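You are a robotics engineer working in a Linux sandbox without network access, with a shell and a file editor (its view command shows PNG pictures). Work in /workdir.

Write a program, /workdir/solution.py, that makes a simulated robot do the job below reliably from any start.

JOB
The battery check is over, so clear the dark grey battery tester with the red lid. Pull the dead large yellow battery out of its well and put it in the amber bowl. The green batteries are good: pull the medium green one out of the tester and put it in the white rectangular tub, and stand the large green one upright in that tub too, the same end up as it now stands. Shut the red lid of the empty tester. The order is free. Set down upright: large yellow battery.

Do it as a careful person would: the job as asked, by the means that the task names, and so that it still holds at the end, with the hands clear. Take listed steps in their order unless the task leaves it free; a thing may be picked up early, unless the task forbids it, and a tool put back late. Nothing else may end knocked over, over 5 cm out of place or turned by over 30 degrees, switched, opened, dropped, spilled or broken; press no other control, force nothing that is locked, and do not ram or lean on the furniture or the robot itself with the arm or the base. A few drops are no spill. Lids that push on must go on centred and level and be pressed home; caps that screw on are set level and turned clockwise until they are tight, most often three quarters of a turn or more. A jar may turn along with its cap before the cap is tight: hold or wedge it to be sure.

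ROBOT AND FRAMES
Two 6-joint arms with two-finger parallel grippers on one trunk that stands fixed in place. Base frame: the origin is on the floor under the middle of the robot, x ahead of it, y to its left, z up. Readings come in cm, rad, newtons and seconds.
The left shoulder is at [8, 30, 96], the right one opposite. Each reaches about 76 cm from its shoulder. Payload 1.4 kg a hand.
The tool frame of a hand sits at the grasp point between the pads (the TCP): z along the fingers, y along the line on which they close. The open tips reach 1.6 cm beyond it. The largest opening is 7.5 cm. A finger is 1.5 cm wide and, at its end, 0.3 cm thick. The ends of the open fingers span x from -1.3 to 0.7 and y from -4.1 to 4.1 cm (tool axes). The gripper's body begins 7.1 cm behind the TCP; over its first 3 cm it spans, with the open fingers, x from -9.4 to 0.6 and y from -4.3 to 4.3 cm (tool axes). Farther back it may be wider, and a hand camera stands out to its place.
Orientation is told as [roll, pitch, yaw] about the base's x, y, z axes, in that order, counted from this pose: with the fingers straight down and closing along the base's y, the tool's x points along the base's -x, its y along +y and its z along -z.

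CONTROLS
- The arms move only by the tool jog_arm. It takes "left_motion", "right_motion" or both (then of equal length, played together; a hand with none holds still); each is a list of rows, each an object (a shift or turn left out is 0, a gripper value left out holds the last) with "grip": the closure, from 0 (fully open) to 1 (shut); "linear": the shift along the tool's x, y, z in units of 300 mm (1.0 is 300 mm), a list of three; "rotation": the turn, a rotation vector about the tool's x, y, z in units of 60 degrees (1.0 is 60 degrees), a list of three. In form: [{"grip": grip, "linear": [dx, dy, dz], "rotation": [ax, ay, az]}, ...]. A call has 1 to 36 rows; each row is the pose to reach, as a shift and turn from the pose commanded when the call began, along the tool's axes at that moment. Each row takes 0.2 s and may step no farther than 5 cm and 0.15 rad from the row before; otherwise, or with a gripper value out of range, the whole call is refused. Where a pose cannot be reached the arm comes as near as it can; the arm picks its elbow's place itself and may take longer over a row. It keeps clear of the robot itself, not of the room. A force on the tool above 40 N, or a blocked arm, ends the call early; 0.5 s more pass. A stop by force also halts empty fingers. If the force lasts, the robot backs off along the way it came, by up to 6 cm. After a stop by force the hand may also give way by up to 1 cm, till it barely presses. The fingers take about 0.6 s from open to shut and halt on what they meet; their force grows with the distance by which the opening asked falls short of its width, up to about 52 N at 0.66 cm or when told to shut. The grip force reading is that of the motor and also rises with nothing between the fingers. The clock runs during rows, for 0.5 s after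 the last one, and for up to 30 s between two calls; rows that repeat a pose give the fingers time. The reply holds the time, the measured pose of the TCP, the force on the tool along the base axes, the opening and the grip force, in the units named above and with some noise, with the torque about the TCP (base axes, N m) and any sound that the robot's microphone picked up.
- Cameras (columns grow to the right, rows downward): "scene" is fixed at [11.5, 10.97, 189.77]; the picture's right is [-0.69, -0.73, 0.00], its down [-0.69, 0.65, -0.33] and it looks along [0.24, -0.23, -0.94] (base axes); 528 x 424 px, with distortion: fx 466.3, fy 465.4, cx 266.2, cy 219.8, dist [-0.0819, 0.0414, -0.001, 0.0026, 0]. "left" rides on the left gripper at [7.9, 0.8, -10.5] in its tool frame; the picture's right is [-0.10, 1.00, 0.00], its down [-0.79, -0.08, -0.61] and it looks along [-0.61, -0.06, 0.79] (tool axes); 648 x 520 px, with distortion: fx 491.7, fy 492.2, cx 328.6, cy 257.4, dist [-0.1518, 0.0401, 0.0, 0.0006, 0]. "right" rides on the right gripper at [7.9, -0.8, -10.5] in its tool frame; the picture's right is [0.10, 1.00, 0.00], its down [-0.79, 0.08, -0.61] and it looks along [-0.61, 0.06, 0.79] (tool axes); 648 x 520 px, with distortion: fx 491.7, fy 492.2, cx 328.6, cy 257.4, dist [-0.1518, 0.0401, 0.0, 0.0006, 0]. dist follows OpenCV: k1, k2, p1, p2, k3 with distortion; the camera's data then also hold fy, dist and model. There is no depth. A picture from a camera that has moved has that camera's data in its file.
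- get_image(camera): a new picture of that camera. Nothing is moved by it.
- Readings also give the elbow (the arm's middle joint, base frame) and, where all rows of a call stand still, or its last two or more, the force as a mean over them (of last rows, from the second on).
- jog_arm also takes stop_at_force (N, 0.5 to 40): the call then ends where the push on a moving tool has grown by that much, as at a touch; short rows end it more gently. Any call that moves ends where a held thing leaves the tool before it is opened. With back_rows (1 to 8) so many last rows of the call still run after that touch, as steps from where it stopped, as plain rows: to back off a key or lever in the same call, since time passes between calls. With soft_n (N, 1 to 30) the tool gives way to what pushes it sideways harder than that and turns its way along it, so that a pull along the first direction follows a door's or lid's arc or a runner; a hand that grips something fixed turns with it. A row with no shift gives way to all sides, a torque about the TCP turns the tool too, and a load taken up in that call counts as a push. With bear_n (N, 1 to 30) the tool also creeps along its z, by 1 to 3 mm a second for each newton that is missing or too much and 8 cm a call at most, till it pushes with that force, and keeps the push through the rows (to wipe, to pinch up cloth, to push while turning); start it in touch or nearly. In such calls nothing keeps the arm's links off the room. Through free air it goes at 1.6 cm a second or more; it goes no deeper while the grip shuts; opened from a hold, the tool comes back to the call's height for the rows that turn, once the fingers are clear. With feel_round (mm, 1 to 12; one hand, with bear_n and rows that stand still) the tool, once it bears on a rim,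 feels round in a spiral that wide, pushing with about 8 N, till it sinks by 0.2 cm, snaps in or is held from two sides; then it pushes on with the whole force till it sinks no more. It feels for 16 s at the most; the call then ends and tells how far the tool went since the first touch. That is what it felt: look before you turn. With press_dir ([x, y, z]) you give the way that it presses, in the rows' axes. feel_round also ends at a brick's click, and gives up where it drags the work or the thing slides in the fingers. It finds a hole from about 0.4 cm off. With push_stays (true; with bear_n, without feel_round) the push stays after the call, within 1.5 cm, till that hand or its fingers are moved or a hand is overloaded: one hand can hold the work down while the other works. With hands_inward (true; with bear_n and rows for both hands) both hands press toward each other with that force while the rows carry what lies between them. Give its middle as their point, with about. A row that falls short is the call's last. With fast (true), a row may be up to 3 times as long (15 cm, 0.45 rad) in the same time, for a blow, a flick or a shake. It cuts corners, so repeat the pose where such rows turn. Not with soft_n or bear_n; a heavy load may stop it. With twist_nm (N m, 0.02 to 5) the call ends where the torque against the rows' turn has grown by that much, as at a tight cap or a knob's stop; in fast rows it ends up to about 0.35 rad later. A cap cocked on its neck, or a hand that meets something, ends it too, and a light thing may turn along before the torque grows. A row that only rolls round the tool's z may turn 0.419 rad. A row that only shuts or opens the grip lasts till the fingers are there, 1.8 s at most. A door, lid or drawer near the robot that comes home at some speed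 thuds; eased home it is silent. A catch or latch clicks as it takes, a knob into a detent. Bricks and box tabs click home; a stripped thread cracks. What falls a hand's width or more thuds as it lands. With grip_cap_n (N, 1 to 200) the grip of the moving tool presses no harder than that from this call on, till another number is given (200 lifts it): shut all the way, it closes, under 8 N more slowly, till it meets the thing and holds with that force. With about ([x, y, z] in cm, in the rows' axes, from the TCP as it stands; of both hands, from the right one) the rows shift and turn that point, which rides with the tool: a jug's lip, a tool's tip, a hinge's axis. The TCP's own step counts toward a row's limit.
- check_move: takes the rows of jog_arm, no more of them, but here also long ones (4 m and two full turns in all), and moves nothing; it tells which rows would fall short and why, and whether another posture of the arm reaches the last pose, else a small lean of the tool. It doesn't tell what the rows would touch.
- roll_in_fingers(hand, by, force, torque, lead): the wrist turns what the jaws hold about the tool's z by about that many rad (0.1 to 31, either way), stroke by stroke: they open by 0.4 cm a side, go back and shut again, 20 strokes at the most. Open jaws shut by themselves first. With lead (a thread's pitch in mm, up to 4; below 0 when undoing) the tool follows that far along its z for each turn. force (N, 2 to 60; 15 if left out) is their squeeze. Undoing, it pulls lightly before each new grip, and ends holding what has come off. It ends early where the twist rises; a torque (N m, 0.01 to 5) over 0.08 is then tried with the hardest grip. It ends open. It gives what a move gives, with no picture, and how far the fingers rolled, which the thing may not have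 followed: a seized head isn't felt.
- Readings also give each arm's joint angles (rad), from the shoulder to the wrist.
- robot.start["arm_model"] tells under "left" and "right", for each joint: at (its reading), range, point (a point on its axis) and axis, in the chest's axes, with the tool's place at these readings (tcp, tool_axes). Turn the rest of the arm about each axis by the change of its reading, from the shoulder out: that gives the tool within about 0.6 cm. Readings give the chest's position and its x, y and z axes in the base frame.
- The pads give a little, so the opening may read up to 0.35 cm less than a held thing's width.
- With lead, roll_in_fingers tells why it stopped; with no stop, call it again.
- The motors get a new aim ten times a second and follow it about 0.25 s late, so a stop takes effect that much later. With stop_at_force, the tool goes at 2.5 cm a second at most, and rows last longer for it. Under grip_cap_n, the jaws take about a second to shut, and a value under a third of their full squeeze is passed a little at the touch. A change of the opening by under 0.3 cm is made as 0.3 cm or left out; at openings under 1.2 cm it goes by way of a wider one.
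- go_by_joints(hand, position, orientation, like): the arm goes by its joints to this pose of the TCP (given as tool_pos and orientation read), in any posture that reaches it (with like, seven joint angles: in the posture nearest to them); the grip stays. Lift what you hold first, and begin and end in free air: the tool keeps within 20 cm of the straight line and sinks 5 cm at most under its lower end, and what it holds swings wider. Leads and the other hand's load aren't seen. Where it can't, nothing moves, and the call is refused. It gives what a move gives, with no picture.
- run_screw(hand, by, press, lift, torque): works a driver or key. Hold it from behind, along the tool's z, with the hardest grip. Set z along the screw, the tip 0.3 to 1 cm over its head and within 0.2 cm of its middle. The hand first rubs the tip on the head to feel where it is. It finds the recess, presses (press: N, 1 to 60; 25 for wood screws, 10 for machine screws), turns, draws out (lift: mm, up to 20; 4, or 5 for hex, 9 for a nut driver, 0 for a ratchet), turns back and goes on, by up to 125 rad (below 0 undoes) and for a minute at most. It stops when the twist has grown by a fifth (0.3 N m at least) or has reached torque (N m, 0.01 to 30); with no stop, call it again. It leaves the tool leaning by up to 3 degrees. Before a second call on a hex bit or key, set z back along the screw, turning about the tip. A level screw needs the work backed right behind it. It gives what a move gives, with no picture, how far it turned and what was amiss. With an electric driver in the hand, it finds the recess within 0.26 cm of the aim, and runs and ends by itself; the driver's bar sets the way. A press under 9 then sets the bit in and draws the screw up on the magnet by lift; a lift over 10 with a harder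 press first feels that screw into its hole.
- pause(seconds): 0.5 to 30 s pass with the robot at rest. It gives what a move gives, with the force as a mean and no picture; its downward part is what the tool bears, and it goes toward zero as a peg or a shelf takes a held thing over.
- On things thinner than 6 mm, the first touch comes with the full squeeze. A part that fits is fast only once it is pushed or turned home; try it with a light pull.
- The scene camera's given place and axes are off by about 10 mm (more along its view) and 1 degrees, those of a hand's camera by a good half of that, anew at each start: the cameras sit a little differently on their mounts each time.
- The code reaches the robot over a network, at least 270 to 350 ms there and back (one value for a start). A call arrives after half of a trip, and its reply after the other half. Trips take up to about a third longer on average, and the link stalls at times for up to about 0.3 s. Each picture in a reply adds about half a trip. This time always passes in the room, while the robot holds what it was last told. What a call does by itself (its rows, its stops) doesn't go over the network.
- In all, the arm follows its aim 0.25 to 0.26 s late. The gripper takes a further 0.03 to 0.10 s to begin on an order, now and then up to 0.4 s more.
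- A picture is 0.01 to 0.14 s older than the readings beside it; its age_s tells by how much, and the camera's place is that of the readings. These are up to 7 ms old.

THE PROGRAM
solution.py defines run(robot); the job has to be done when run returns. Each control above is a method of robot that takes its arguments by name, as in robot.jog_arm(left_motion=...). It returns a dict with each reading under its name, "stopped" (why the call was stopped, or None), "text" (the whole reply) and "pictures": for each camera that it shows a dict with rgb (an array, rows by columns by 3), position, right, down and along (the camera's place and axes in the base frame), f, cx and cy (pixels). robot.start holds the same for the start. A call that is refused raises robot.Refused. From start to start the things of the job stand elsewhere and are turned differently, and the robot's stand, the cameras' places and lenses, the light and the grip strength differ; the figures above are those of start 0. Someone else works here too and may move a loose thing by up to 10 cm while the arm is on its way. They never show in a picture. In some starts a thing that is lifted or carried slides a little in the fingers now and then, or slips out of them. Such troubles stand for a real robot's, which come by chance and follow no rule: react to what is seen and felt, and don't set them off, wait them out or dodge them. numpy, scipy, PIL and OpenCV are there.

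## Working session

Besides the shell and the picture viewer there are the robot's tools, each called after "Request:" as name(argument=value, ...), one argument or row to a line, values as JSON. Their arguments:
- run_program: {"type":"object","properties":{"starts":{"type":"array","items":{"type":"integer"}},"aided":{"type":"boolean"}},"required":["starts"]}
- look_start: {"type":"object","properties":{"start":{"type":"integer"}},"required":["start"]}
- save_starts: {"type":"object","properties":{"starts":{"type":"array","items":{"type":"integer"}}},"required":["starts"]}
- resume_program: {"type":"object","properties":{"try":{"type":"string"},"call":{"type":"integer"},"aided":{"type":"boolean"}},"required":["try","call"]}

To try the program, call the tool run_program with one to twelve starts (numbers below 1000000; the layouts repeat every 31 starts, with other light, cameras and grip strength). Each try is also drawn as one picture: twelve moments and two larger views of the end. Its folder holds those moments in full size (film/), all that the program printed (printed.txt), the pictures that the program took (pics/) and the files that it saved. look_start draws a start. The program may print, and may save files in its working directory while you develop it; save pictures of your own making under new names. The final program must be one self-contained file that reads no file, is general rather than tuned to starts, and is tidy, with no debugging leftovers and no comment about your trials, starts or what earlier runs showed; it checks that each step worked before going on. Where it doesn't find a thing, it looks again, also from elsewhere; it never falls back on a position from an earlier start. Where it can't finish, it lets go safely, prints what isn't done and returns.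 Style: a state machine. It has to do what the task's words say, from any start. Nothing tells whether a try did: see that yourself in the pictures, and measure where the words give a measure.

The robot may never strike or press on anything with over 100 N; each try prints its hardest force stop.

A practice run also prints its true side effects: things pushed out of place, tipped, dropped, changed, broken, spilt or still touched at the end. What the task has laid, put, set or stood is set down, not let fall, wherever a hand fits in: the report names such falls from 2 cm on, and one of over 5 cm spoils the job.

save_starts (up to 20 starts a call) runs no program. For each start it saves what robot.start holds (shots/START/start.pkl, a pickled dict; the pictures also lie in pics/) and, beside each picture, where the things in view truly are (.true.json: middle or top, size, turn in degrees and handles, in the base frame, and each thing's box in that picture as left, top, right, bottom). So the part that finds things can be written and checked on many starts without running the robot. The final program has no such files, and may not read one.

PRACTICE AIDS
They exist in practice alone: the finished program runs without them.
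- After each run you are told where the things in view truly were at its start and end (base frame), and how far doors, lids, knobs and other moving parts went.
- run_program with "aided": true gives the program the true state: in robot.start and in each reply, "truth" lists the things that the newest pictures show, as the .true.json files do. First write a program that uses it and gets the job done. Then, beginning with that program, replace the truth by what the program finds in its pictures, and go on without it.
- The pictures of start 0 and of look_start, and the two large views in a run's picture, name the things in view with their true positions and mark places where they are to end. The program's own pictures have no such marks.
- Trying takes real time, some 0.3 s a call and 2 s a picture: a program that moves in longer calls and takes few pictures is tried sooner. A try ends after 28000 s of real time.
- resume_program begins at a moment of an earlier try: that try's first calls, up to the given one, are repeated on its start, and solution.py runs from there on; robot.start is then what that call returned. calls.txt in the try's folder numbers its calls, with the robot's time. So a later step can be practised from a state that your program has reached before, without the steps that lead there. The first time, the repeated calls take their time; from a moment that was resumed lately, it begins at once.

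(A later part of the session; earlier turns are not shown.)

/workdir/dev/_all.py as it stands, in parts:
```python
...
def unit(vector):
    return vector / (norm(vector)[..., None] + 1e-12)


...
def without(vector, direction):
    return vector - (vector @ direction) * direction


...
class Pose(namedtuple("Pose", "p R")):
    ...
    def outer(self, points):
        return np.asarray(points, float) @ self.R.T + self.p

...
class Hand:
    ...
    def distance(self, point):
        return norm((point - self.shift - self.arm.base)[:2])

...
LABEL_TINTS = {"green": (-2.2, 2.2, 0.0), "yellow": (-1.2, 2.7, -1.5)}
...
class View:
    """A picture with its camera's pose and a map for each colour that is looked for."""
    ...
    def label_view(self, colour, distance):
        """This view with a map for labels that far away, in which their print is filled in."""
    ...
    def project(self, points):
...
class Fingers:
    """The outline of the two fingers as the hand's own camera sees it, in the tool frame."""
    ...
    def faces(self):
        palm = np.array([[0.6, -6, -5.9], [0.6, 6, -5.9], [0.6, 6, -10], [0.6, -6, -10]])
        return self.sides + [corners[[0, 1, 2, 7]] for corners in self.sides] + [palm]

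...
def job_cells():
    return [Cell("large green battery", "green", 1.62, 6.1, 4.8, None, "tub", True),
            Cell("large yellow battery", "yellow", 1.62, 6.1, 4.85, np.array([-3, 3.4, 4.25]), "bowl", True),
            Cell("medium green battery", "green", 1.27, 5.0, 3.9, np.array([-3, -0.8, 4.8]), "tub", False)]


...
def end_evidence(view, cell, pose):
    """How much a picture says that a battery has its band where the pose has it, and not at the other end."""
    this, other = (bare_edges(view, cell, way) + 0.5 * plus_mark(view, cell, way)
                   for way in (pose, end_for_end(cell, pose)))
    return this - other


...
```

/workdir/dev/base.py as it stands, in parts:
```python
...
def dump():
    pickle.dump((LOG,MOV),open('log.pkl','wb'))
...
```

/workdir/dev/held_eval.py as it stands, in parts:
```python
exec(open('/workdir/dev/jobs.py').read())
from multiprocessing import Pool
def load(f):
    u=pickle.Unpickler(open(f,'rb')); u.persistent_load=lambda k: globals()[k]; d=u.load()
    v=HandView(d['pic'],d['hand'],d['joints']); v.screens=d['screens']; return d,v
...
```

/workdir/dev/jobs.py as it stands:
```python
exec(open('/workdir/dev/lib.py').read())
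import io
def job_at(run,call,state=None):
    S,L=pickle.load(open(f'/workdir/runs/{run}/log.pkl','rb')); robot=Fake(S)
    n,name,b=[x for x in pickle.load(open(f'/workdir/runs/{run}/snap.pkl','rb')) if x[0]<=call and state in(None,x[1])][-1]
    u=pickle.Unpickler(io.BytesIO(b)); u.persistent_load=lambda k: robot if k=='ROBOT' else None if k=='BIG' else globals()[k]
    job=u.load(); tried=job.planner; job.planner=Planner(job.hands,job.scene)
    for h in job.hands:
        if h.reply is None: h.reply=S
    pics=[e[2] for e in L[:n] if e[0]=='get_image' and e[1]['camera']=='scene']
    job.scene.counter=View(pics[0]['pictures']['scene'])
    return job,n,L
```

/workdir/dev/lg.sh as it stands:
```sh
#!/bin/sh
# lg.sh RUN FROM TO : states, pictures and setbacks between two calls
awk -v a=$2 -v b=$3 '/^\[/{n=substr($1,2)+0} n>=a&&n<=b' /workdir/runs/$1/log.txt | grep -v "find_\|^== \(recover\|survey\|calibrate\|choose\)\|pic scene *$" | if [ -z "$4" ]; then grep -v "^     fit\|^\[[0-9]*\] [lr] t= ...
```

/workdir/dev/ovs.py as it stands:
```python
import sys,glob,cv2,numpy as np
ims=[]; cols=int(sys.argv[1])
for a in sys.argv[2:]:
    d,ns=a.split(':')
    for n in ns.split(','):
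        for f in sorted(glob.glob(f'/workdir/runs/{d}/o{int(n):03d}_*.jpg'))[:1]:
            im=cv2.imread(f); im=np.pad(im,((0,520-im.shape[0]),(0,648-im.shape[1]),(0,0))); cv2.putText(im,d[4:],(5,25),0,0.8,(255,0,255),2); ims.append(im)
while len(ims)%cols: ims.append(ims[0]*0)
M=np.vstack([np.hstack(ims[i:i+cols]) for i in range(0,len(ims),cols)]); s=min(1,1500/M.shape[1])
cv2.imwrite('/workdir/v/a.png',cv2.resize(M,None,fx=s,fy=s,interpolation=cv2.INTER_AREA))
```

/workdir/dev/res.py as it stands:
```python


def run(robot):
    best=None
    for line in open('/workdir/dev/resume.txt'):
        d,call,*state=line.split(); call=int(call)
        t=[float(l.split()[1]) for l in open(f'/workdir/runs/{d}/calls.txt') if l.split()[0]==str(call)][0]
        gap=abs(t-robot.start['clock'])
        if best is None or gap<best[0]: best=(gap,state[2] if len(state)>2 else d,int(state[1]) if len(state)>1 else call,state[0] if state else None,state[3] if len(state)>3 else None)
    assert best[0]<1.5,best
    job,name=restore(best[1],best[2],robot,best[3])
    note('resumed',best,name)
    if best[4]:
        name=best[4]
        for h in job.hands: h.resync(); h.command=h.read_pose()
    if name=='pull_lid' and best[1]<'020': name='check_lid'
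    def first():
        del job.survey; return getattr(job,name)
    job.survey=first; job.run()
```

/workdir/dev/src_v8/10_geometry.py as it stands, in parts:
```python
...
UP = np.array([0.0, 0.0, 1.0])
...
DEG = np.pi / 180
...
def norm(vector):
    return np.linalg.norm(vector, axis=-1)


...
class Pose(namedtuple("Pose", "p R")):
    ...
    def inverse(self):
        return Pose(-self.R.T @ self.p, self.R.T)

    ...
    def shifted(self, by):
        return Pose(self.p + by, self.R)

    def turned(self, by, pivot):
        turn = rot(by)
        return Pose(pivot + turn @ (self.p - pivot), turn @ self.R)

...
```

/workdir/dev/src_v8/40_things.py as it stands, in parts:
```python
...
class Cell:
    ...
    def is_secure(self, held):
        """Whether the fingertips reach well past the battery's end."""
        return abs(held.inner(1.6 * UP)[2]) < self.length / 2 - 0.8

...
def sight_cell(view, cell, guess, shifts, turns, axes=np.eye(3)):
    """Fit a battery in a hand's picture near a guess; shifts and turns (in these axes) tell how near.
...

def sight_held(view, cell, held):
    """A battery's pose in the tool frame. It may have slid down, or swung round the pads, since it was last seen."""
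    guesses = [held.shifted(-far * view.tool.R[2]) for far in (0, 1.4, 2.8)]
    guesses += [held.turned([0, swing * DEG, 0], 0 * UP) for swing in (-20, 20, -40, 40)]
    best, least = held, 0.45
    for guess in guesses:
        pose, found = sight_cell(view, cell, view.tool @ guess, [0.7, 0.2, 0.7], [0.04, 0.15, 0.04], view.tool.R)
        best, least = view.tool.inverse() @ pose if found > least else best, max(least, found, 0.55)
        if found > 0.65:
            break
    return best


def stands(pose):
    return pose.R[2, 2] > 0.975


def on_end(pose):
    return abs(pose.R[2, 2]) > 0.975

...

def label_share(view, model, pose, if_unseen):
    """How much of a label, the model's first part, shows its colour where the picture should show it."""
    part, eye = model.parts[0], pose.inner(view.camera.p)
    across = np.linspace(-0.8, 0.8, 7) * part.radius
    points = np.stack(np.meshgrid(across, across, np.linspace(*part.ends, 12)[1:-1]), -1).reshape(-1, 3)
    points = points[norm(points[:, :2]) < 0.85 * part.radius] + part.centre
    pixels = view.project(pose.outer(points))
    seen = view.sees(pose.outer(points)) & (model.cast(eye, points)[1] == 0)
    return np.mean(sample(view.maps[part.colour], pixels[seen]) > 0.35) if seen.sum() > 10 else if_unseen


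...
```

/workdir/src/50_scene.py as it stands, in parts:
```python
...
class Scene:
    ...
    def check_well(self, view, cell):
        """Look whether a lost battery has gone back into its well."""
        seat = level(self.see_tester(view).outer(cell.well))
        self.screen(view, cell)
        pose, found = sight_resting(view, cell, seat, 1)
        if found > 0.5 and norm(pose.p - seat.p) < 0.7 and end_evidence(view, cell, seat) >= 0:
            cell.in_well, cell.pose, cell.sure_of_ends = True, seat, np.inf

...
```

```bash
cd /workdir && python3 - <<'E'
import sys
sys.path.insert(0,'/workdir/dev'); from ed import sub
s=open('/workdir/src/40_things.py').read()
a=s.index('def sight_held('); b=s.index('def stands(')
s=s[:a]+'''def sight_held(view, cell, held):
    """A battery's pose in the tool frame. It may have slid down, or swung round the pads, since it was last seen.

    Edges alone can be matched a band's width off, so the label has to lie on its colour as well.
    """
    def score(pose, found):
        change = 0.04 * norm(pose.p - last.p) + 0.4 * norm(pose.R[:, 2] - last.R[:, 2])
        return found + label_share(labels, cell.model, pose, 0, least=0.1) - change

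    tool, last = view.tool, view.tool @ held
    labels = view.label_view(cell.colour, norm(last.p - view.camera.p))
    guesses = [last.shifted(-far * UP) for far in (0, 1.4, 2.8)]
    guesses += [last.turned(swing * DEG * tool.R[:, 1], tool.p) for swing in (-20, 20, -40, 40)]
    sights = [sight_cell(view, cell, guess, [0.7, 0.2, 0.7], [0.04, 0.15, 0.04], tool.R) for guess in guesses]
    pose, _ = max([(last, 0.45)] + [sight for sight in sights if sight[1] > 0.5], key=lambda sight: score(*sight))
    return tool.inverse() @ pose


'''+s[b:]
open('/workdir/src/40_things.py','w').write(s)
sub('40_things.py','def label_share(view, model, pose, if_unseen):','def label_share(view, model, pose, if_unseen, least=0.35):')
sub('40_things.py','pixels[seen]) > 0.35) if seen','pixels[seen]) > least) if seen')
E
cat src/10_geometry.py | sed -n 1,116p; cat > dev/held_eval2.py <<'E'
exec(open('/workdir/dev/held_eval.py').read().split("def one(f)")[0])
def one(f):
    d,v=load(f); t=d['truth']; out=[]
    g=np.random.default_rng(len(f)+d['n'])
    for up in (0,g.uniform(0.8,2.6)) if d['kind']=='top' and d['state']=='lift' else (0,):
        prior=d['held'].shifted(up*v.tool.R[2])
        held=sight_held(v,d['cell'],prior); P=v.tool@held
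        tilt=np.arccos(np.clip(P.R[2,2],-1,1))/DEG
        out.append(dict(f=os.path.basename(f)[:-4],up=up,state=d['state'],kind=d['kind'],name=d['cell'].name[:-8],dz=P.p[2]-t['centre'][2],dt=tilt-t['tilt'],tilt=t['tilt'],moved=norm(held.p-prior.p),secure=d['cell'].is_secure(held)))
    return out
if __name__=='__main__':
    F=sorted(glob.glob('/workdir/dev/held/*.pkl'))
    R=sum(Pool(2).map(one,F,8),[]); pickle.dump(R,open(sys.argv[1],'wb'))
    for sel in (0,1):
        dz=np.array([r['dz'] for r in R if (r['up']>0)==sel]); print(len(dz),'dz pct',np.percentile(dz,[0,1,5,25,50,75,95,99,100]))
    for r in R:
        if abs(r['dz'])>0.8 or abs(r['dt'])>9: print(r['f'],r['state'],r['kind'],r['name'],f"up {r['up']:.1f} dz {r['dz']:.2f} dt {r['dt']:.0f} tilt {r['tilt']} moved {r['moved']:.2f} secure {r['secure']}")
E
time OMP_NUM_THREADS=1 python3 dev/held_eval2.py dev/held1.res
```

```text
"""Clear the battery tester: sort the three batteries and shut the lid.

The scene camera maps the counter. The hand cameras find the batteries, guide the
grasps and check every step. Lengths are in cm, angles in rad, all in the base frame.
"""
from collections import Counter, namedtuple
from contextlib import suppress
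from copy import copy
from functools import partial
from itertools import product, takewhile

import cv2
import numpy as np
from scipy.ndimage import map_coordinates
from scipy.optimize import least_squares
from scipy.spatial.transform import Rotation

UP = np.array([0.0, 0.0, 1.0])
FINGERS_DOWN = np.diag([-1.0, 1.0, -1.0])
COUNTER = 91.4
FULL_OPENING = 7.5
DEG = np.pi / 180


class Setback(Exception):
    """A step did not work as planned."""


# ---------------------------------------------------------------- geometry

def rot(vector):
    return cv2.Rodrigues(np.array(vector, float))[0]


def rotvec(matrix):
    return Rotation.from_matrix(matrix).as_rotvec()


def norm(vector):
    return np.linalg.norm(vector, axis=-1)


def unit(vector):
    return vector / (norm(vector)[..., None] + 1e-12)


def wrap(angle):
    return (angle + np.pi) % (2 * np.pi) - np.pi


def heading(yaw):
    return np.array([np.cos(yaw), np.sin(yaw), 0.0])


def bearing(vector):
    return np.arctan2(vector[1], vector[0])


def between(start, end):
    """The shortest turn, as a rotation vector, from one direction to another."""
    normal = np.cross(start, end)
    return unit(normal) * np.arctan2(norm(normal), start @ end)


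def without(vector, direction):
    return vector - (vector @ direction) * direction


def tool_axes(yaw, tilt):
    """Axes of a tool whose fingers lean by tilt from straight down toward the heading yaw."""
    return rot(yaw * UP) @ rot([0, -tilt, 0]) @ FINGERS_DOWN


def ahead(axes):
    """The level direction in which the fingers of a tool point."""
    return heading(bearing(axes[:, 2]))


class Pose(namedtuple("Pose", "p R")):
    """A place and its axes."""

    def __matmul__(self, other):
        return Pose(self.p + self.R @ other.p, self.R @ other.R)

    def inverse(self):
        return Pose(-self.R.T @ self.p, self.R.T)

    def outer(self, points):
        return np.asarray(points, float) @ self.R.T + self.p

    def inner(self, points):
        return (np.asarray(points, float) - self.p) @ self.R

    def shifted(self, by):
        return Pose(self.p + by, self.R)

    def turned(self, by, pivot):
        turn = rot(by)
        return Pose(pivot + turn @ (self.p - pivot), turn @ self.R)

    def toward(self, other, share):
        return Pose(self.p + share * (other.p - self.p), self.R @ rot(share * rotvec(self.R.T @ other.R)))

    def steps_to(self, other, shift, turn):
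        """Evenly spaced poses up to the other one, less than this shift and this turn apart."""
        count = 1 + int(max(norm(other.p - self.p) / shift, norm(rotvec(self.R.T @ other.R)) / turn))
        return [self.toward(other, step / count) for step in range(1, count + 1)]


ORIGIN = Pose(np.zeros(3), np.eye(3))


def level(place, yaw=0.0):
    return Pose(np.array(place, float), rot(yaw * UP))


575 dz pct [-1.43 -0.66 -0.31 -0.06  0.09  0.24  0.5   0.7   3.16]
242 dz pct [-0.29 -0.24 -0.15  0.04  0.16  0.29  0.5   0.65  5.54]
042_start9_195 lift neck large yellow up 0.0 dz -1.25 dt 4 tilt 89 moved 0.63 secure True
071_start95_023 lift top large yellow up 1.4 dz 0.17 dt 9 tilt 0 moved 1.03 secure True
073_start204_063 carry side large green up 0.0 dz -0.53 dt -27 tilt 122 moved 1.41 secure True
074_start218_073 lift side large green up 0.0 dz 3.16 dt -1 tilt 90 moved 0.00 secure True
076_start235_060 lift top medium green up 2.5 dz 5.54 dt -2 tilt 2 moved 0.00 secure False
077_start263_187 carry side large yellow up 0.0 dz -1.43 dt -18 tilt 95 moved 0.13 secure True
real	6m10.656s
user	12m5.021s
sys	0m2.443s
```

```bash
cd /workdir && grep -n "def sight_held" -A18 src/40_things.py && echo "079_start283 67 lift" > dev/resume.txt && ./mk.sh dev/res.py
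```

```text
186:def sight_held(view, cell, held):
187-    """A battery's pose in the tool frame. It may have slid down, or swung round the pads, since it was last seen.
188-
189-    Edges alone can be matched a band's width off, so the label has to lie on its colour as well.
190-    """
191-    def score(pose, found):
192-        change = 0.04 * norm(pose.p - last.p) + 0.4 * norm(pose.R[:, 2] - last.R[:, 2])
193-        return found + label_share(labels, cell.model, pose, 0, least=0.1) - change
194-
195-    tool, last = view.tool, view.tool @ held
196-    labels = view.label_view(cell.colour, norm(last.p - view.camera.p))
197-    guesses = [last.shifted(-far * UP) for far in (0, 1.4, 2.8)]
198-    guesses += [last.turned(swing * DEG * tool.R[:, 1], tool.p) for swing in (-20, 20, -40, 40)]
199-    sights = [sight_cell(view, cell, guess, [0.7, 0.2, 0.7], [0.04, 0.15, 0.04], tool.R) for guess in guesses]
200-    pose, _ = max([(last, 0.45)] + [sight for sight in sights if sight[1] > 0.5], key=lambda sight: score(*sight))
201-    return tool.inverse() @ pose
202-
203-
204-def stands(pose):
2239 solution.py
```

Request:
resume_program(
  try="079_start283",
  call=67,
  aided=true,
)

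```text
start 283: the program ran to its end; ended at 449 s after 172 calls; force stops 0; side effects: none; picture: runs/080_start283/film.png
truly, at the start (base frame, cm): large battery middle [67.0, 18.4, 95.6], turned -90.0 degrees; amber bowl middle [65.9, 33.1, 93.6], turned -92.0 degrees; medium battery middle [67.0, 14.2, 96.2], turned -90.0 degrees; battery tub middle [60.2, -13.8, 93.4], turned 73.0 degrees; large battery middle [55.6, 10.9, 94.4], turned 31.0 degrees; battery tester lid middle [70.4, 15.0, 101.3], turned to 100.0 degrees (shut 0.0, open 100.0); battery tester middle [66.2, 15.0, 95.0], turned -90.0 degrees; headlamp head middle [61.0, -53.9, 95.0], turned to 0.0 degrees (shut 0.0, open 60.0); headlamp middle [65.4, -54.4, 95.8], turned -96.0 degrees; led candle middle [75.6, -12.7, 99.3], turned 60.0 degrees; led candle middle [74.1, 52.4, 99.4], turned 10.0 degrees; headlamp band middle [69.0, -60.7, 93.1], its own corners [[63.3, -58.0, 91.5], [64.1, -50.4, 91.5], [64.1, -50.4, 94.7], [63.3, -58.0, 94.7]], 18% lying open; bunch of bananas middle [77.8, -37.6, 107.7], turned -90.0 degrees; banana stand middle [80.2, -35.8, 106.5], turned -90.0 degrees
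truly, at the end (base frame, cm): large battery middle [65.8, 34.3, 95.0], turned -72.0 degrees; amber bowl middle [65.9, 33.1, 93.6], turned -92.0 degrees; medium battery middle [59.0, -17.2, 94.3], turned -95.0 degrees; battery tub middle [60.2, -13.8, 93.4], turned 73.0 degrees; large battery middle [61.4, -9.6, 94.8], turned 12.0 degrees; battery tester lid middle [67.5, 15.1, 99.2], turned to -0.0 degrees (shut 0.0, open 100.0); headlamp switch middle [61.7, -54.0, 98.2], slid to -0.0 (shut 0.0, open 0.2); headlamp head middle [61.0, -53.9, 95.0], turned to 0.0 degrees (shut 0.0, open 60.0); tail cap middle [60.5, -70.7, 107.2], turned -160.0 degrees
truly, parts that move: battery tester lid turns from 0 (shut) to 100 (open) degrees: 100 at the start, -0 to 100 on the way, -0 at the end; headlamp head turns from 0 (shut) to 60 (open) degrees: 0 at the start, 0 to 0 on the way, 0 at the end; two-way radio weather key slides from 0 (shut) to 2 (open) mm: -0 at the start, -0 to -0 on the way, -0 at the end; two-way radio talk key slides from 0 (shut) to 2 (open) mm: -0 at the start, -0 to -0 on the way, -0 at the end; tap lever turns from 0 (shut) to 35 (open) degrees: 0 at the start, 0 to 0 on the way, 0 at the end; soap pump head slides from 0 (shut) to 14 (open) mm: -0 at the start, -0 to -0 on the way, -0 at the end; headlamp switch slides from 0 (shut) to 2 (open) mm: -0 at the start, -0 to -0 on the way, -0 at the end; short flashlight switch slides from 0 (shut) to 2 (open) mm: -0 at the start, -0 to -0 on the way, -0 at the end
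lift: the large yellow battery has slid in the fingers
reach: the large yellow battery has moved
The job is done.
```

```bash
cd /workdir && dev/lg.sh 080_start283 1 60 all | cut -c1-200 | head -110
```

```text
[1] l t=138 n=7 read=[66.98 18.   99.4 ] F=[-4.7  1.3 -2.2] w=3.18 gf=56.1  
[2] l t=139 n=1 read=[66.89 17.96 99.49] F=[-2.6  1.4 -2. ] w=3.16 gf=56.5  
[3] l t=140 n=1 read=[67.07 18.04 99.5 ] F=[ 7.2 -1.5  0. ] w=3.16 gf=57.2  
[4] l t=141 n=1 read=[67.07 18.15 99.56] F=[11.4 -2.8  1.3] w=3.16 gf=57.0  
[5] l t=142 n=1 read=[67.1  18.17 99.9 ] F=[ 6.7 -1.7 -2.8] w=3.16 gf=57.3  
[6] pic left bowl[65.9, 33.1, 93.6] large[61.4, -9.6, 94.8] large[66.6, 18.4, 96.0]t1 lid[70.1, 15.2, 101.3]a100.0 medium[66.7, 14.2, 96.2] tester[65.9, 15.0, 95.0] tub[60.2, -13.8, 93.4]
     fit [67.61 18.99 97.28] up=[-0.03  0.01  1.  ] f=0.71 tool [2.43 0.   1.15]
     fit [67.66 18.98 96.25] up=[-0.03  0.01  1.  ] f=0.81 tool [3.27 0.   1.75]
     fit [67.66 18.98 96.24] up=[-0.02  0.01  1.  ] f=0.81 tool [3.28 0.   1.76]
     fit [67.59 19.   97.36] up=[-0.08  0.02  1.  ] f=0.69 tool [2.38 0.01 1.09]
     fit [68.24 18.92 96.9 ] up=[ 0.31 -0.03  0.95] f=0.49 tool [2.42 0.07 1.89]
     fit [67.75 18.93 96.57] up=[-0.19  0.07  0.98] f=0.58 tool [ 2.96 -0.02  1.66]
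     fit [67.11 19.04 96.78] up=[ 0.66 -0.07  0.75] f=0.38 tool [ 3.13 -0.05  0.99]
== put_back large yellow 
[7] l t=146 n=3 read=[67.05 18.15 99.76] F=[10.3 -3.3  1.7] w=3.16 gf=57.1  
[8] l t=147 n=3 read=[67.06 18.1  99.49] F=[ 6.3 -1.2  2.2] w=3.16 gf=57.2  
[9] l t=149 n=3 read=[67.22 18.07 99.49] F=[ 6.5 -1.5  2.7] w=3.16 gf=57.2  
[10] l t=150 n=3 read=[67.38 18.05 99.5 ] F=[ 4.9 -0.6  1.5] w=4.04 gf=0.1  
[11] l t=152 n=7 read=[ 66.05  18.32 104.41] F=[-0.6 -0.5 -3.2] w=4.04 gf=0.0  
[12] l t=154 n=4 read=[ 62.97  18.89 107.58] F=[ 1.5 -0.4  0.3] w=7.44 gf=0.0  
[13] l t=159 n=19 read=[ 23.95  42.62 109.13] F=[2.1 0.1 2.3] w=7.44 gf=0.1  
[14] pic scene large[67.0, 18.3, 95.6] lid[70.4, 15.0, 101.3]a100.0 medium[66.9, 14.2, 96.2]
== search large yellow 
     patches [([68.85, 18.65])]
[16] l t=166 n=19 read=[ 48.33  12.33 108.01] F=[-5.7  4.1 -4.3] w=7.44 gf=0.0  
[17] pic left tester[66.1, 14.9, 95.0]
     fit [72.02 15.31 91.51] up=[-0.01  0.02  1.  ] f=0.87 
     fit [67.19 18.29 96.56] up=[0.02 0.02 1.  ] f=0.59 
     fit [66.98 18.22 95.48] up=[ 0.   -0.02 -1.  ] f=0.62 
     fit [70.15 19.2  95.25] up=[-0. -0.  1.] f=0.64 
     fit [74.18 20.39 93.03] up=[-0.34  0.94  0.06] f=0.56 
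     fit [74.75 20.61 92.86] up=[ 0.95  0.31 -0.  ] f=0.51 
     fit [74.43 20.59 93.  ] up=[ 0.96  0.29 -0.01] f=0.53 
     fit [75.09 19.97 92.9 ] up=[0.57 0.82 0.02] f=0.57 
     fit [66.86 18.21 95.2 ] up=[-0.83 -0.17 -0.52] f=0.44 
     fit [73.86 19.47 94.86] up=[-0.34 -0.43  0.84] f=0.42 
     fit [71.7  18.98 94.67] up=[0.41 0.42 0.81] f=0.41 
     fit [66.42 18.08 95.26] up=[-0.86 -0.23 -0.46] f=0.41 
[18] l t=169 n=3 read=[ 47.53  12.65 108.17] F=[ 6.4 -3.5  3.4] w=7.44 gf=0.1  
[19] pic left 
     fit [71.99 15.25 91.55] up=[-0.01  0.02  1.  ] f=0.87 
     fit [67.09 18.24 96.61] up=[0.02 0.02 1.  ] f=0.63 
     fit [66.88 18.17 95.51] up=[-0.   -0.02 -1.  ] f=0.59 
     fit [69.98 19.07 95.35] up=[ 0.01 -0.    1.  ] f=0.66 
     fit [74.38 20.26 92.99] up=[-0.32  0.95  0.04] f=0.63 
     fit [74.73 19.02 93.01] up=[ 0.29 -0.96 -0.  ] f=0.71 
     fit [74.74 20.44 92.93] up=[ 0.96  0.3  -0.  ] f=0.49 
     fit [75.16 19.86 92.92] up=[0.64 0.77 0.01] f=0.56 
     fit [66.61 18.13 95.25] up=[-0.86 -0.17 -0.49] f=0.45 
     fit [73.55 19.16 94.96] up=[-0.34 -0.45  0.82] f=0.44 
     fit [72.77 19.03 94.4 ] up=[0.26 0.44 0.86] f=0.60 
     fit [66.84 18.15 95.16] up=[-0.84 -0.21 -0.5 ] f=0.28 
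     end_evidence 0.52
== examine large yellow 
[20] l t=175 n=13 read=[ 44.12  22.54 108.03] F=[ 4.3 -1.2  4.8] w=7.44 gf=0.0  
[21] pic left 
     fit [67.32 19.33 96.48] up=[ 0.03 -0.01  1.  ] f=0.64 
     end_evidence 0.52
     plan ('large yellow', ('left', 'top', 0.5))
== aim large yellow top o5.8 ruNone push None left t 55 tilt 55 yaw -32 slope 0 skew 0 at [67.32 19.33 96.48] up [0. 0. 1.]
[22] l t=179 n=12 read=[ 55.6   24.38 107.21] F=[-8.6 -0.7 -5.8] w=7.44 gf=0.1  
[23] l t=181 n=4 read=[ 58.7   23.71 103.86] F=[-10.9   0.   -5.4] w=7.44 gf=0.0  
[24] pic left 
     fit [67.9  19.2  95.83] up=[ 0.02 -0.03  1.  ] f=0.64 
     end_evidence 0.52
[25] l t=183 n=4 read=[ 63.34  20.74 101.61] F=[2.2 0.3 3. ] w=5.84 gf=0.0  
== reach large yellow 
[26] l t=184 n=3 read=[ 64.06  20.1  100.55] F=[-7.7  1.9 -0.6] w=5.84 gf=0.2  
[27] l t=185 n=1 read=[64.11 20.15 99.89] F=[-1.5 -0.4  2.3] w=5.84 gf=0.0  
[28] l t=186 n=1 read=[63.87 20.19 99.5 ] F=[-1.7  0.4  0.3] w=5.84 gf=0.1  
[29] l t=188 n=1 read=[63.85 20.23 99.48] F=[ 1.  -0.8  0.9] w=5.84 gf=0.0  
[30] l t=189 n=1 read=[63.59 20.21 99.14] F=[-8.6  0.8 -1.9] w=5.84 gf=0.2  
[31] pic left 
     fit [67.77 19.15 95.8 ] up=[-0.04  0.02  1.  ] f=0.60 
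     end_evidence 0.74
[32] l t=192 n=9 read=[66.47 18.21 97.31] F=[-6.9  1.  -1.9] w=5.84 gf=0.1  
[33] pic left 
     fit [70.   17.84 95.64] up=[-0.01 -0.    1.  ] f=0.55 tool [-0.26  0.29  3.54]
     end_evidence 0.5
!! SETBACK reach the large yellow has moved
[34] l t=195 n=7 read=[ 65.38  19.1  102.2 ] F=[ 5. -1. -1.] w=5.84 gf=0.0  
[35] l t=197 n=4 read=[ 62.32  19.81 106.4 ] F=[ 5.4 -1.1  2.3] w=7.44 gf=0.0  
[36] l t=201 n=19 read=[ 23.81  42.16 108.74] F=[ 1.1 -0.1  1.5] w=7.44 gf=0.0  
     plan ('large yellow', ('left', 'top', 10.9))
== aim large yellow top o4.0 ruNone push None left t 60 tilt 60 yaw -23 slope 0 skew 0 at [70.   17.84 95.64] up [0. 0. 1.]
[38] l t=208 n=17 read=[ 56.8   21.43 106.54] F=[-9.6  1.2 -5.4] w=7.44 gf=0.1  
[39] l t=209 n=4 read=[ 59.7  20.9 101.8] F=[-0.1  0.   2.6] w=7.44 gf=0.1  
[40] pic left 
     fit [67.88 18.95 95.8 ] up=[ 0.02 -0.02  1.  ] f=0.65 
     end_evidence 0.64
     plan ('large yellow', ('left', 'top', 3.0))
== aim large yellow top o4.0 ruNone push None left t 50 tilt 50 yaw -12 slope 0 skew 0 at [67.88 18.95 95.8 ] up [0. 0. 1.]
[41] l t=212 n=4 read=[ 56.78  21.45 106.61] F=[ 0.5 -0.2 -2. ] w=7.44 gf=0.0  
[42] l t=214 n=5 read=[ 54.37  20.63 106.38] F=[-1.9  0.6 -2.3] w=7.44 gf=0.1  
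[43] l t=216 n=4 read=[ 57.22  19.95 102.71] F=[-1.8  0.8  0.4] w=7.44 gf=0.0  
[44] pic left 
     fit [67.78 18.89 95.93] up=[ 0.03 -0.02  1.  ] f=0.69 
     end_evidence 0.57
[45] l t=218 n=3 read=[ 61.81  18.92 100.48] F=[ 4.8 -0.8  3. ] w=4.04 gf=0.1  
== reach large yellow 
[46] l t=219 n=3 read=[62.76 18.7  99.64] F=[-7.2  1.7 -0.1] w=4.04 gf=0.0  
[47] l t=220 n=1 read=[62.78 18.76 99.61] F=[-7.8  1.5 -1.9] w=4.04 gf=0.1  
[48] pic left 
     fit [67.9  18.89 95.77] up=[ 0.01 -0.01  1.  ] f=0.79 
     end_evidence 0.79
[49] l t=223 n=9 read=[66.61 18.   97.53] F=[-10.2   2.1  -2.4] w=4.04 gf=0.1  
[50] pic left 
     fit [68.03 18.88 95.67] up=[-0.  0.  1.] f=0.73 tool [1.17 0.12 1.54]
     end_evidence 0.51
== close large yellow 
```

```bash
cd /workdir && python3 dev/ovs.py 2 079_start293:91,98 && dev/lg.sh 079_start293 98 125 | cut -c1-200
```

```text
[98] pic right 
!! SETBACK reach the tester is not where it was
     plan ('large yellow', ('left', 'top', 5.2))
== aim large yellow top o4.6 ruNone push None left t 65 tilt 65 yaw -18 slope 0 skew 0 at [68.58 -1.1  95.65] up [0. 0. 1.]
[106] pic left 
== reach large yellow 
[113] pic left 
== close large yellow 
== lift large yellow 
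[122] pic left large[66.9, -1.7, 98.2] lid[70.0, -4.8, 101.3]a100.0 tester[65.8, -4.9, 95.0]
== carry large yellow 
     route [([ 66.59,  -0.06, 102.42]), ([ 61.62,  10.77, 102.41]), ([ 58.32,  17.98, 102.4 ]), ([ 56.65,  21.61, 101.2 ])]
[125] pic left large[56.0, 20.4, 99.7]t1
```

View /workdir/v/a.png

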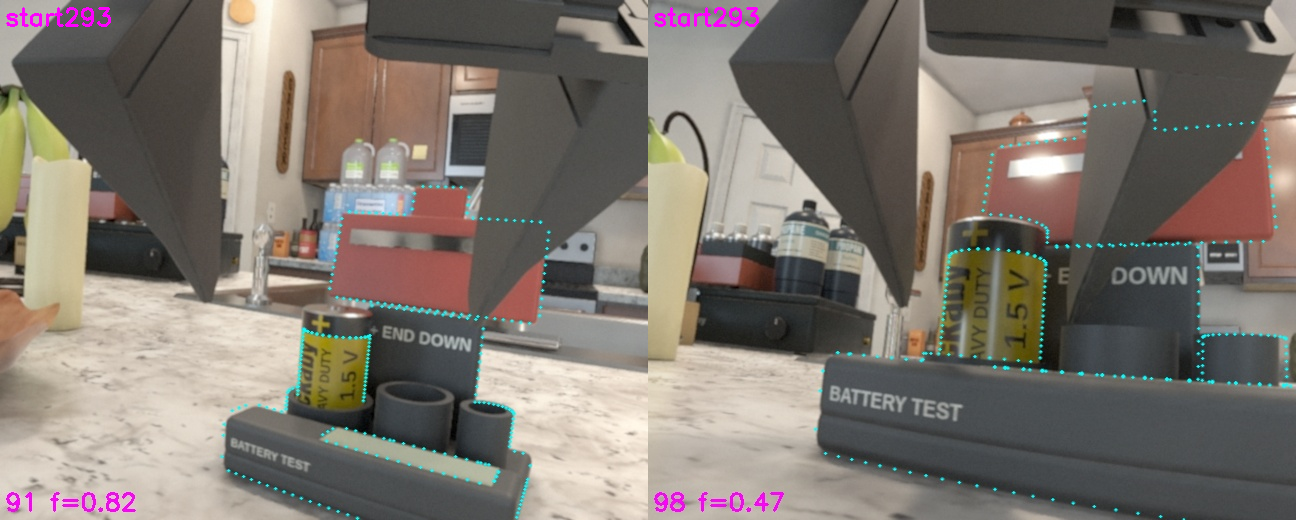

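```bash
cd /workdir && cat > dev/floor_eval.py <<'E'
exec(open('/workdir/dev/jobs.py').read())
from multiprocessing import Pool
FLOOR=[None]
def label_view(self, colour, distance):
    size = 2 * int(0.4 * self.focal[0] / distance) + 1
    disc = cv2.getStructuringElement(cv2.MORPH_ELLIPSE, (size, size))
    tint = self.image @ np.float32(LABEL_TINTS[colour]) / (cv2.GaussianBlur(self.image.max(2), (0, 0), 10) + 12)
    tint=cv2.morphologyEx(tint, cv2.MORPH_CLOSE, disc)
    if FLOOR[0] is not None: tint=np.maximum(tint,min(0,np.median(tint))-FLOOR[0])
    view = copy(self)
    view.maps = {**self.maps, colour: 0.55 * np.tanh(tint / 0.45)}
    return view
View.label_view=label_view
def lo(b):
    u=pickle.Unpickler(io.BytesIO(b)); u.persistent_load=lambda k: None if k in('ROBOT','BIG') else globals()[k]; return u.load()
def one(run):
    try:
        S,L=pickle.load(open(f'/workdir/runs/{run}/log.pkl','rb')); SS=[lo(b) for b in pickle.load(open(f'/workdir/runs/{run}/sights.pkl','rb'))]
    except Exception as e: return []
    out=[]; cells={c.name:c for c in job_cells()}
    for s in SS:
        a=s['args']
        if a[1][0] not in (1,1.5) : continue
        rep=L[s['n']-1][2]; c=cells[s['cell']]; c.pose=a[0] if a[1][0]==1.5 else None
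        T=[t for t in rep.get('truth') or [] if 'batter' in t['name'] and t['name'].endswith('y') and t['name'].split()[0]==c.name.split()[0]]
        t=min(T,key=lambda t:norm(np.array(t['centre'])-a[0].p),default=None)
        if not rep.get('truth'): continue
        v=View(rep['pictures'][s['side']],s['camera'],0.9); v.screens=s['screens']
        mask=np.zeros(v.hidden.shape,np.uint8)
        for corners in Fingers(s['width']).faces():
            rim=np.vstack([np.linspace(p,q,6) for p,q in zip(corners,np.roll(corners,-1,0))])
            cv2.fillPoly(mask,[v.project(s['tool'].outer(rim)).astype(np.int32)],1)
        v.hidden=cv2.dilate(mask,np.ones((7,7),np.uint8))>0
        res={}
        for fl in (None,0.03,0.1):
            FLOOR[0]=fl; P,f=(s['pose'],s['found']) if fl is None else sight_cell(v,c,*a); res[fl]=(P.p,P.R[:,2],f)
        out.append(dict(run=run,n=s['n'],side=s['side'],cell=c.name,truth=t,guess=a[0].p,res=res,well=a[1][0]==1))
    return out
if __name__=='__main__':
    runs=sorted(d.split('/')[-1] for r in sys.argv[2:] for d in glob.glob(f'/workdir/runs/{r}_start*'))
    R=sum(Pool(2).map(one,runs,1),[]); pickle.dump(R,open(sys.argv[1],'wb')); print(len(R))
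E
time OMP_NUM_THREADS=1 python3 dev/floor_eval.py dev/floor0.res 073 074 075 076 077 078 079 080
cat > dev/floor_rep.py <<'E'
import pickle,sys,numpy as np
np.set_printoptions(precision=2,suppress=True)
R=pickle.load(open(sys.argv[1],'rb')); keys=list(R[0]['res'])
off={}
for r in R:
    if r['truth'] and r['res'][None][2]>0.6: off.setdefault(r['run'],[]).append(r['res'][None][0]-r['truth']['centre'])
off={k:np.median(v,0)*[1,1,0] for k,v in off.items()}
for r in R:
    r['there']=r['truth'] is not None and r['run'] in off and np.linalg.norm(r['guess']-off[r['run']]-r['truth']['centre'])<2.5
    r['err']={k:(r['res'][k][0]-off[r['run']]-r['truth']['centre']) if r['there'] else None for k in keys}
for k in keys:
    T=[r for r in R if r['there']]; e=np.array([np.linalg.norm(r['err'][k]) for r in T]); f=np.array([r['res'][k][2] for r in T]); z=np.array([r['err'][k][2] for r in T])
    N=np.array([r['res'][k][2] for r in R if not r['there']])
    print(k,len(T),'err pct',np.percentile(e,[50,90,99]),'>1.8:',(e>1.8).sum(),'|z|>.8:',(abs(z)>.8).sum(),'found pct',np.percentile(f,[1,5,25,50]),'<.4:',(f<.4).sum(),'| absent',len(N),'>.4:',(N>.4).sum())
for r in R:
    if r['there']:
        e=[np.linalg.norm(r['err'][k]) for k in keys]; f=[r['res'][k][2] for k in keys]
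        if max(e)-min(e)>0.7 or (min(f)<0.42 and max(f)-min(f)>0.08): print(r['run'],r['n'],r['cell'][:12],'well'*r['well'],'tilt',r['truth']['tilt'],'err',np.array(e),'found',np.array(f))
E
python3 dev/floor_rep.py dev/floor0.res
```

```text
796
None 771 err pct [0.52 0.99 1.72] >1.8: 6 |z|>.8: 17 found pct [0.52 0.62 0.72 0.77] <.4: 1 | absent 25 >.4: 1
0.03 771 err pct [0.52 0.99 1.69] >1.8: 7 |z|>.8: 16 found pct [0.52 0.61 0.72 0.78] <.4: 1 | absent 25 >.4: 1
0.1 771 err pct [0.52 0.98 1.72] >1.8: 6 |z|>.8: 17 found pct [0.52 0.62 0.72 0.78] <.4: 1 | absent 25 >.4: 1
real	1m43.267s
user	3m16.447s
sys	0m2.112s
```

```bash
cd /workdir && cat >> dev/floor_rep.py <<'E'
print()
for r in R:
    if r['there'] and (r['well'] or np.linalg.norm(r['err'][None])>1.5): print(r['run'],r['n'],r['cell'][:12],'well'*r['well'],'tilt',r['truth']['tilt'],[ (r['err'][k],round(r['res'][k][2],2)) for k in keys], 'guess err',r['guess']-off[r['run']]-r['truth']['centre'])
E
python3 dev/floor_rep.py dev/floor0.res | sed 's/array//g; s/np.float64//g'; ls runs/080_start283/o017* | head -3; python3 - <<'E'
import cv2,glob
f=sorted(glob.glob('/workdir/runs/080_start283/o017*'))[1]; g=sorted(glob.glob('/workdir/runs/080_start283/o033*'))[0]
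import numpy as np
a=cv2.imread(f); b=cv2.imread(g)
cv2.imwrite('/workdir/v/a.png',np.hstack([a,b]))
E
```

```text
None 771 err pct [0.52 0.99 1.72] >1.8: 6 |z|>.8: 17 found pct [0.52 0.62 0.72 0.77] <.4: 1 | absent 25 >.4: 1
0.03 771 err pct [0.52 0.99 1.69] >1.8: 7 |z|>.8: 16 found pct [0.52 0.61 0.72 0.78] <.4: 1 | absent 25 >.4: 1
0.1 771 err pct [0.52 0.98 1.72] >1.8: 6 |z|>.8: 17 found pct [0.52 0.62 0.72 0.78] <.4: 1 | absent 25 >.4: 1

073_start192 198 medium green  tilt 90 [(([ 1.92,  0.26, -1.2 ]), (0.67)), (([ 1.92,  0.26, -1.2 ]), (0.67)), (([ 1.92,  0.26, -1.2 ]), (0.67))] guess err [ 0.37 -0.71 -0.25]
073_start192 228 medium green  tilt 90 [(([ 2.01,  0.34, -1.37]), (0.63)), (([ 2.01,  0.34, -1.37]), (0.63)), (([ 2.01,  0.34, -1.37]), (0.63))] guess err [ 1.96 -0.47 -0.28]
073_start204 198 medium green  tilt 90 [(([ 1.45, -0.69, -0.4 ]), (0.54)), (([ 1.48, -0.7 , -0.41]), (0.54)), (([ 1.45, -0.69, -0.4 ]), (0.54))] guess err [ 0.39 -0.18 -0.06]
073_start207 80 large yellow  tilt 90 [(([ 0.66,  1.36, -0.24]), (0.84)), (([ 0.66,  1.36, -0.24]), (0.84)), (([ 0.66,  1.36, -0.24]), (0.84))] guess err [0.19 1.09 0.02]
073_start207 85 large yellow  tilt 90 [(([ 0.42,  1.5 , -0.53]), (0.75)), (([ 0.42,  1.5 , -0.53]), (0.75)), (([ 0.42,  1.5 , -0.53]), (0.75))] guess err [ 0.66  1.36 -0.24]
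073_start207 88 large yellow  tilt 90 [(([ 0.41,  1.46, -0.46]), (0.78)), (([ 0.41,  1.46, -0.46]), (0.78)), (([ 0.41,  1.46, -0.46]), (0.78))] guess err [ 0.42  1.5  -0.53]
073_start207 193 large yellow  tilt 0 [(([0.79, 1.37, 0.  ]), (0.72)), (([ 0.91,  1.36, -0.09]), (0.69)), (([ 0.8 ,  1.37, -0.01]), (0.72))] guess err [0.74 1.9  0.11]
073_start207 324 large yellow  tilt 0 [(([ 0.8 ,  1.32, -0.1 ]), (0.72)), (([ 0.89,  1.32, -0.17]), (0.69)), (([ 0.81,  1.32, -0.11]), (0.72))] guess err [0.79 1.37 0.  ]
074_start224 119 medium green  tilt 90 [(([ 1.84, -0.12, -1.19]), (0.7)), (([ 1.86, -0.12, -1.21]), (0.7)), (([ 1.84, -0.12, -1.19]), (0.7))] guess err [ 0.35  0.42 -0.21]
074_start224 172 medium green  tilt 90 [(([ 2.08, -0.03, -1.32]), (0.7)), (([ 2.1 , -0.04, -1.34]), (0.7)), (([ 2.08, -0.03, -1.32]), (0.7))] guess err [ 0.58 -0.04 -0.32]
075_start227 146 medium green  tilt 0 [(([ 1.27,  0.22, -1.53]), (0.85)), (([ 1.27,  0.22, -1.53]), (0.85)), (([ 1.27,  0.22, -1.53]), (0.85))] guess err [ 0.66 -1.27 -0.37]
076_start235 12 medium green well tilt 0 [(([ 0.11, -0.12, -0.24]), (0.7)), (([ 0.11, -0.12, -0.24]), (0.7)), (([ 0.11, -0.12, -0.24]), (0.7))] guess err [-0.13 -0.13 -0.17]
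076_start235 70 medium green well tilt 0 [(([-0.35,  0.12,  0.14]), (0.63)), (([-0.33,  0.11,  0.12]), (0.63)), (([-0.34,  0.11,  0.13]), (0.64))] guess err [ 0.14 -0.28 -0.26]
077_start260 281 medium green  tilt 90 [(([ 1.44, -0.91, -0.55]), (0.45)), (([ 1.53, -0.9 , -0.58]), (0.44)), (([ 1.44, -0.91, -0.55]), (0.45))] guess err [-0.05 -0.88  0.06]
077_start260 287 medium green  tilt 90 [(([ 1.56, -0.83, -0.5 ]), (0.41)), (([ 1.58, -0.83, -0.51]), (0.41)), (([ 1.56, -0.83, -0.5 ]), (0.41))] guess err [ 1.44 -0.91 -0.55]
079_start285 121 medium green  tilt 0 [(([ 0.53, -1.44, -0.05]), (0.7)), (([ 0.55, -1.45, -0.06]), (0.72)), (([ 0.53, -1.44, -0.05]), (0.7))] guess err [-0.08 -0.38  0.44]
080_start283 17 large yellow well tilt 0 [(([-1.2 , -0.31,  0.96]), (0.59)), (([-1.2 , -0.31,  0.96]), (0.59)), (([-1.2 , -0.31,  0.96]), (0.59))] guess err [0.59 0.18 0.07]
080_start283 19 large yellow well tilt 0 [(([-1.31, -0.37,  1.01]), (0.63)), (([-1.31, -0.37,  1.01]), (0.63)), (([-1.31, -0.37,  1.01]), (0.63))] guess err [0.55 0.12 0.1 ]
080_start283 21 large yellow  tilt 0 [(([-1.07,  0.73,  0.88]), (0.64)), (([-1.07,  0.73,  0.87]), (0.64)), (([-1.07,  0.73,  0.87]), (0.64))] guess err [ 1.59  0.47 -0.25]
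080_start283 33 large yellow  tilt 0 [(([ 1.61, -0.77,  0.04]), (0.55)), (([ 1.52, -0.73,  0.04]), (0.55)), (([ 1.61, -0.77,  0.04]), (0.55))] guess err [-0.62  0.54  0.2 ]
runs/080_start283/o017_008.jpg
runs/080_start283/o017_009.jpg
runs/080_start283/o017_010.jpg
```

View /workdir/v/a.png

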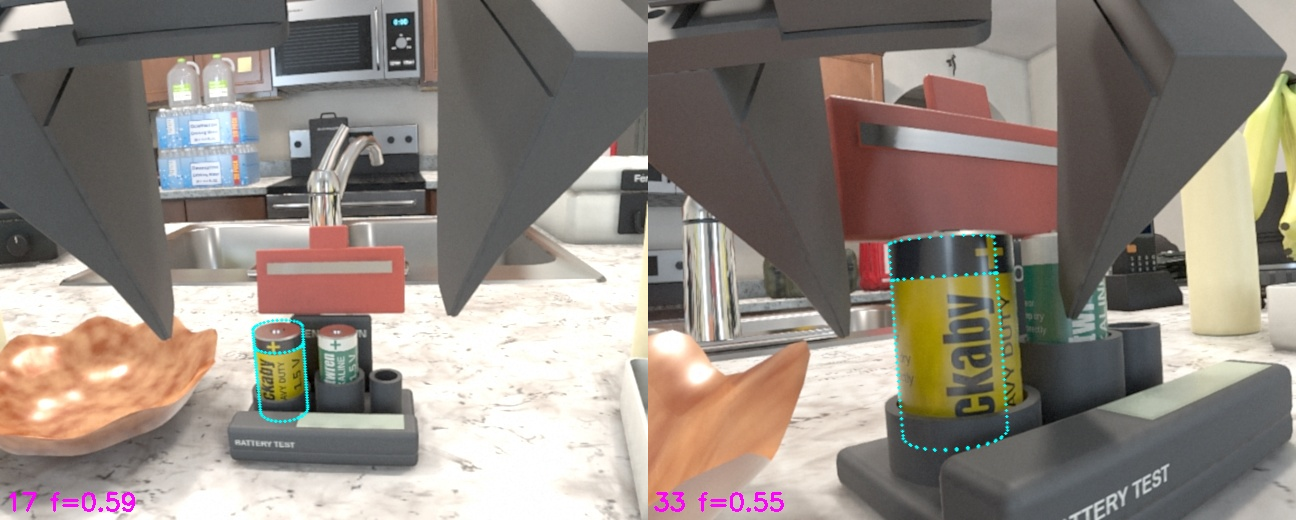

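```bash
cd /workdir && python3 - <<'E'
import sys
sys.path.insert(0,'/workdir/dev'); from ed import sub
sub('50_scene.py','''        """Look whether a lost battery has gone back into its well."""
''','''        """Look whether a lost battery has gone back into its well. A picture tells little about its distance."""
''')
sub('50_scene.py','''        if found > 0.5 and norm(pose.p - seat.p) < 0.7 and end_evidence(view, cell, seat) >= 0:
''','''        off = pose.p - seat.p
        seated = norm(off) < 2.8 and norm(without(off, unit(seat.p - view.camera.p))) < 0.6
        if found > 0.5 and seated and end_evidence(view, cell, seat) >= 0:
''')
E
cat > dev/t18.py <<'E'
exec(open('/workdir/dev/jobs.py').read())
def lo(b):
    u=pickle.Unpickler(io.BytesIO(b)); u.persistent_load=lambda k: None if k in('ROBOT','BIG') else globals()[k]; return u.load()
for d in sorted(glob.glob('/workdir/runs/0[4-8]*_start*')):
    try: SS=[lo(b) for b in pickle.load(open(d+'/sights.pkl','rb'))]
    except Exception: continue
    SS=[s for s in SS if s['args'][1][0]==1]
    if not SS: continue
    S,L=pickle.load(open(d+'/log.pkl','rb'))
    for s in SS:
        seat=s['args'][0]; off=s['pose'].p-seat.p
        T=[t for t in L[s['n']-1][2].get('truth') or [] if t['name']==s['cell'].split()[0]+' battery']
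        t=min(T,key=lambda t:norm(np.array(t['centre'])-seat.p),default=None)
        print(d.split('/')[-1],s['n'],s['cell'][:12],'f %.2f off %.2f across %.2f'%(s['found'],norm(off),norm(without(off,unit(seat.p-s['camera'].p)))),t and (np.array(t['centre'])-seat.p,t['tilt']))
E
python3 dev/t18.py
```

```text
045_start4 85 large yellow f 0.79 off 3.53 across 0.97 None
066_start94 221 large yellow f 0.79 off 3.54 across 0.71 (array([2.49, 1.02, 1.8 ]), 0)
066_start95 91 large yellow f 0.84 off 5.02 across 1.22 (array([-4.15,  2.38,  1.51]), 0)
066_start95 106 large yellow f 0.48 off 1.38 across 0.77 (array([-4.07,  2.4 ,  1.51]), 0)
066_start95 121 large yellow f 0.19 off 1.75 across 1.14 (array([-4.12,  2.47,  1.65]), 0)
066_start95 128 large yellow f 0.88 off 5.04 across 1.29 (array([-4.18,  2.34,  1.52]), 0)
066_start95 149 large yellow f 0.28 off 2.59 across 1.03 (array([-4.15,  2.45,  1.66]), 0)
066_start95 156 large yellow f 0.85 off 5.01 across 1.25 (array([-4.19,  2.38,  1.51]), 0)
066_start95 163 large yellow f 0.50 off 1.85 across 0.80 (array([-4.09,  2.41,  1.45]), 0)
066_start95 184 large yellow f 0.85 off 5.06 across 1.26 (array([-4.15,  2.41,  1.54]), 0)
066_start95 193 large yellow f 0.55 off 2.55 across 0.82 (array([-4.12,  2.42,  1.46]), 0)
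066_start95 214 large yellow f 0.83 off 4.96 across 1.27 (array([-4.16,  2.4 ,  1.51]), 0)
066_start95 231 large yellow f 0.89 off 5.11 across 1.11 (array([-4.14,  2.33,  1.54]), 0)
066_start95 248 large yellow f 0.80 off 5.08 across 1.11 (array([-4.18,  2.34,  1.55]), 0)
066_start95 260 large yellow f 0.53 off 1.84 across 0.83 (array([-4.05,  2.36,  1.57]), 0)
066_start95 281 large yellow f 0.85 off 5.01 across 1.25 (array([-4.17,  2.35,  1.52]), 0)
066_start95 293 large yellow f 0.57 off 2.52 across 0.86 (array([-4.05,  2.39,  1.56]), 0)
066_start95 302 large yellow f 0.17 off 1.83 across 0.97 (array([-4.15,  2.43,  1.62]), 0)
066_start96 201 large yellow f 0.81 off 3.63 across 0.16 (array([-3.18,  0.27,  1.74]), 6)
066_start98 186 medium green f 0.33 off 1.44 across 1.17 (array([-1.07, -3.22,  0.16]), 32)
066_start98 219 medium green f 0.00 off 1.86 across 1.77 (array([-0.13, -7.04, -2.06]), 125)
066_start98 527 medium green f 0.00 off 2.09 across 2.06 (array([-3.56, -8.03, -3.79]), 90)
066_start98 544 medium green f 0.00 off 1.23 across 1.15 (array([-4.49, -7.71, -3.58]), 90)
067_start128 268 large yellow f 0.00 off 1.55 across 1.55 (array([-5.29,  4.22, -2.41]), 90)
073_start195 108 medium green f 0.00 off 0.44 across 0.36 (array([-8.42, -5.14, -2.06]), 0)
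073_start201 206 medium green f 0.00 off 1.09 across 1.04 (array([-11.64,  -3.93,  -2.12]), 0)
073_start204 171 medium green f 0.00 off 1.37 across 1.18 (array([-2.17, -7.51, -3.41]), 90)
076_start235 12 medium green f 0.70 off 0.25 across 0.06 (array([-0.4 , -1.61,  0.17]), 0)
076_start235 70 medium green f 0.63 off 0.74 across 0.14 (array([-0.67, -1.46,  0.26]), 0)
077_start251 261 medium green f 0.00 off 1.18 across 0.76 (array([-2.29, -2.92,  0.44]), 0)
077_start257 146 medium green f 0.00 off 1.36 across 1.22 (array([-14.32,  -3.08,  -2.08]), 180)
077_start257 149 medium green f 0.00 off 1.49 across 1.30 (array([-14.14,  -2.94,  -2.18]), 180)
077_start260 99 large yellow f 0.00 off 1.84 across 1.21 (array([-7.05,  4.63, -2.34]), 90)
077_start260 125 large yellow f 0.00 off 0.78 across 0.63 (array([-8.07,  4.89, -2.47]), 90)
077_start270 243 medium green f 0.00 off 1.06 across 0.98 (array([-31.16, -17.65, -94.83]), 90)
077_start270 272 medium green f 0.00 off 1.12 across 0.99 (array([-31.13, -17.67, -94.81]), 90)
077_start270 301 medium green f 0.00 off 1.08 across 1.00 (array([-31.15, -17.69, -94.81]), 90)
077_start270 330 medium green f 0.00 off 1.03 across 0.98 (array([-31.14, -17.68, -94.79]), 90)
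077_start270 359 medium green f 0.00 off 1.05 across 0.96 (array([-31.16, -17.66, -94.8 ]), 90)
079_start283 84 large yellow f 0.00 off 1.71 across 1.14 (array([-3.62,  3.67, -2.39]), 90)
079_start283 103 large yellow f 0.00 off 1.48 across 1.47 (array([-9.87,  3.2 , -2.48]), 90)
080_start283 17 large yellow f 0.59 off 2.06 across 0.05 (array([-1.98, -0.49, -0.07]), 0)
080_start283 19 large yellow f 0.63 off 2.13 across 0.06 (array([-1.94, -0.43, -0.1 ]), 0)
```

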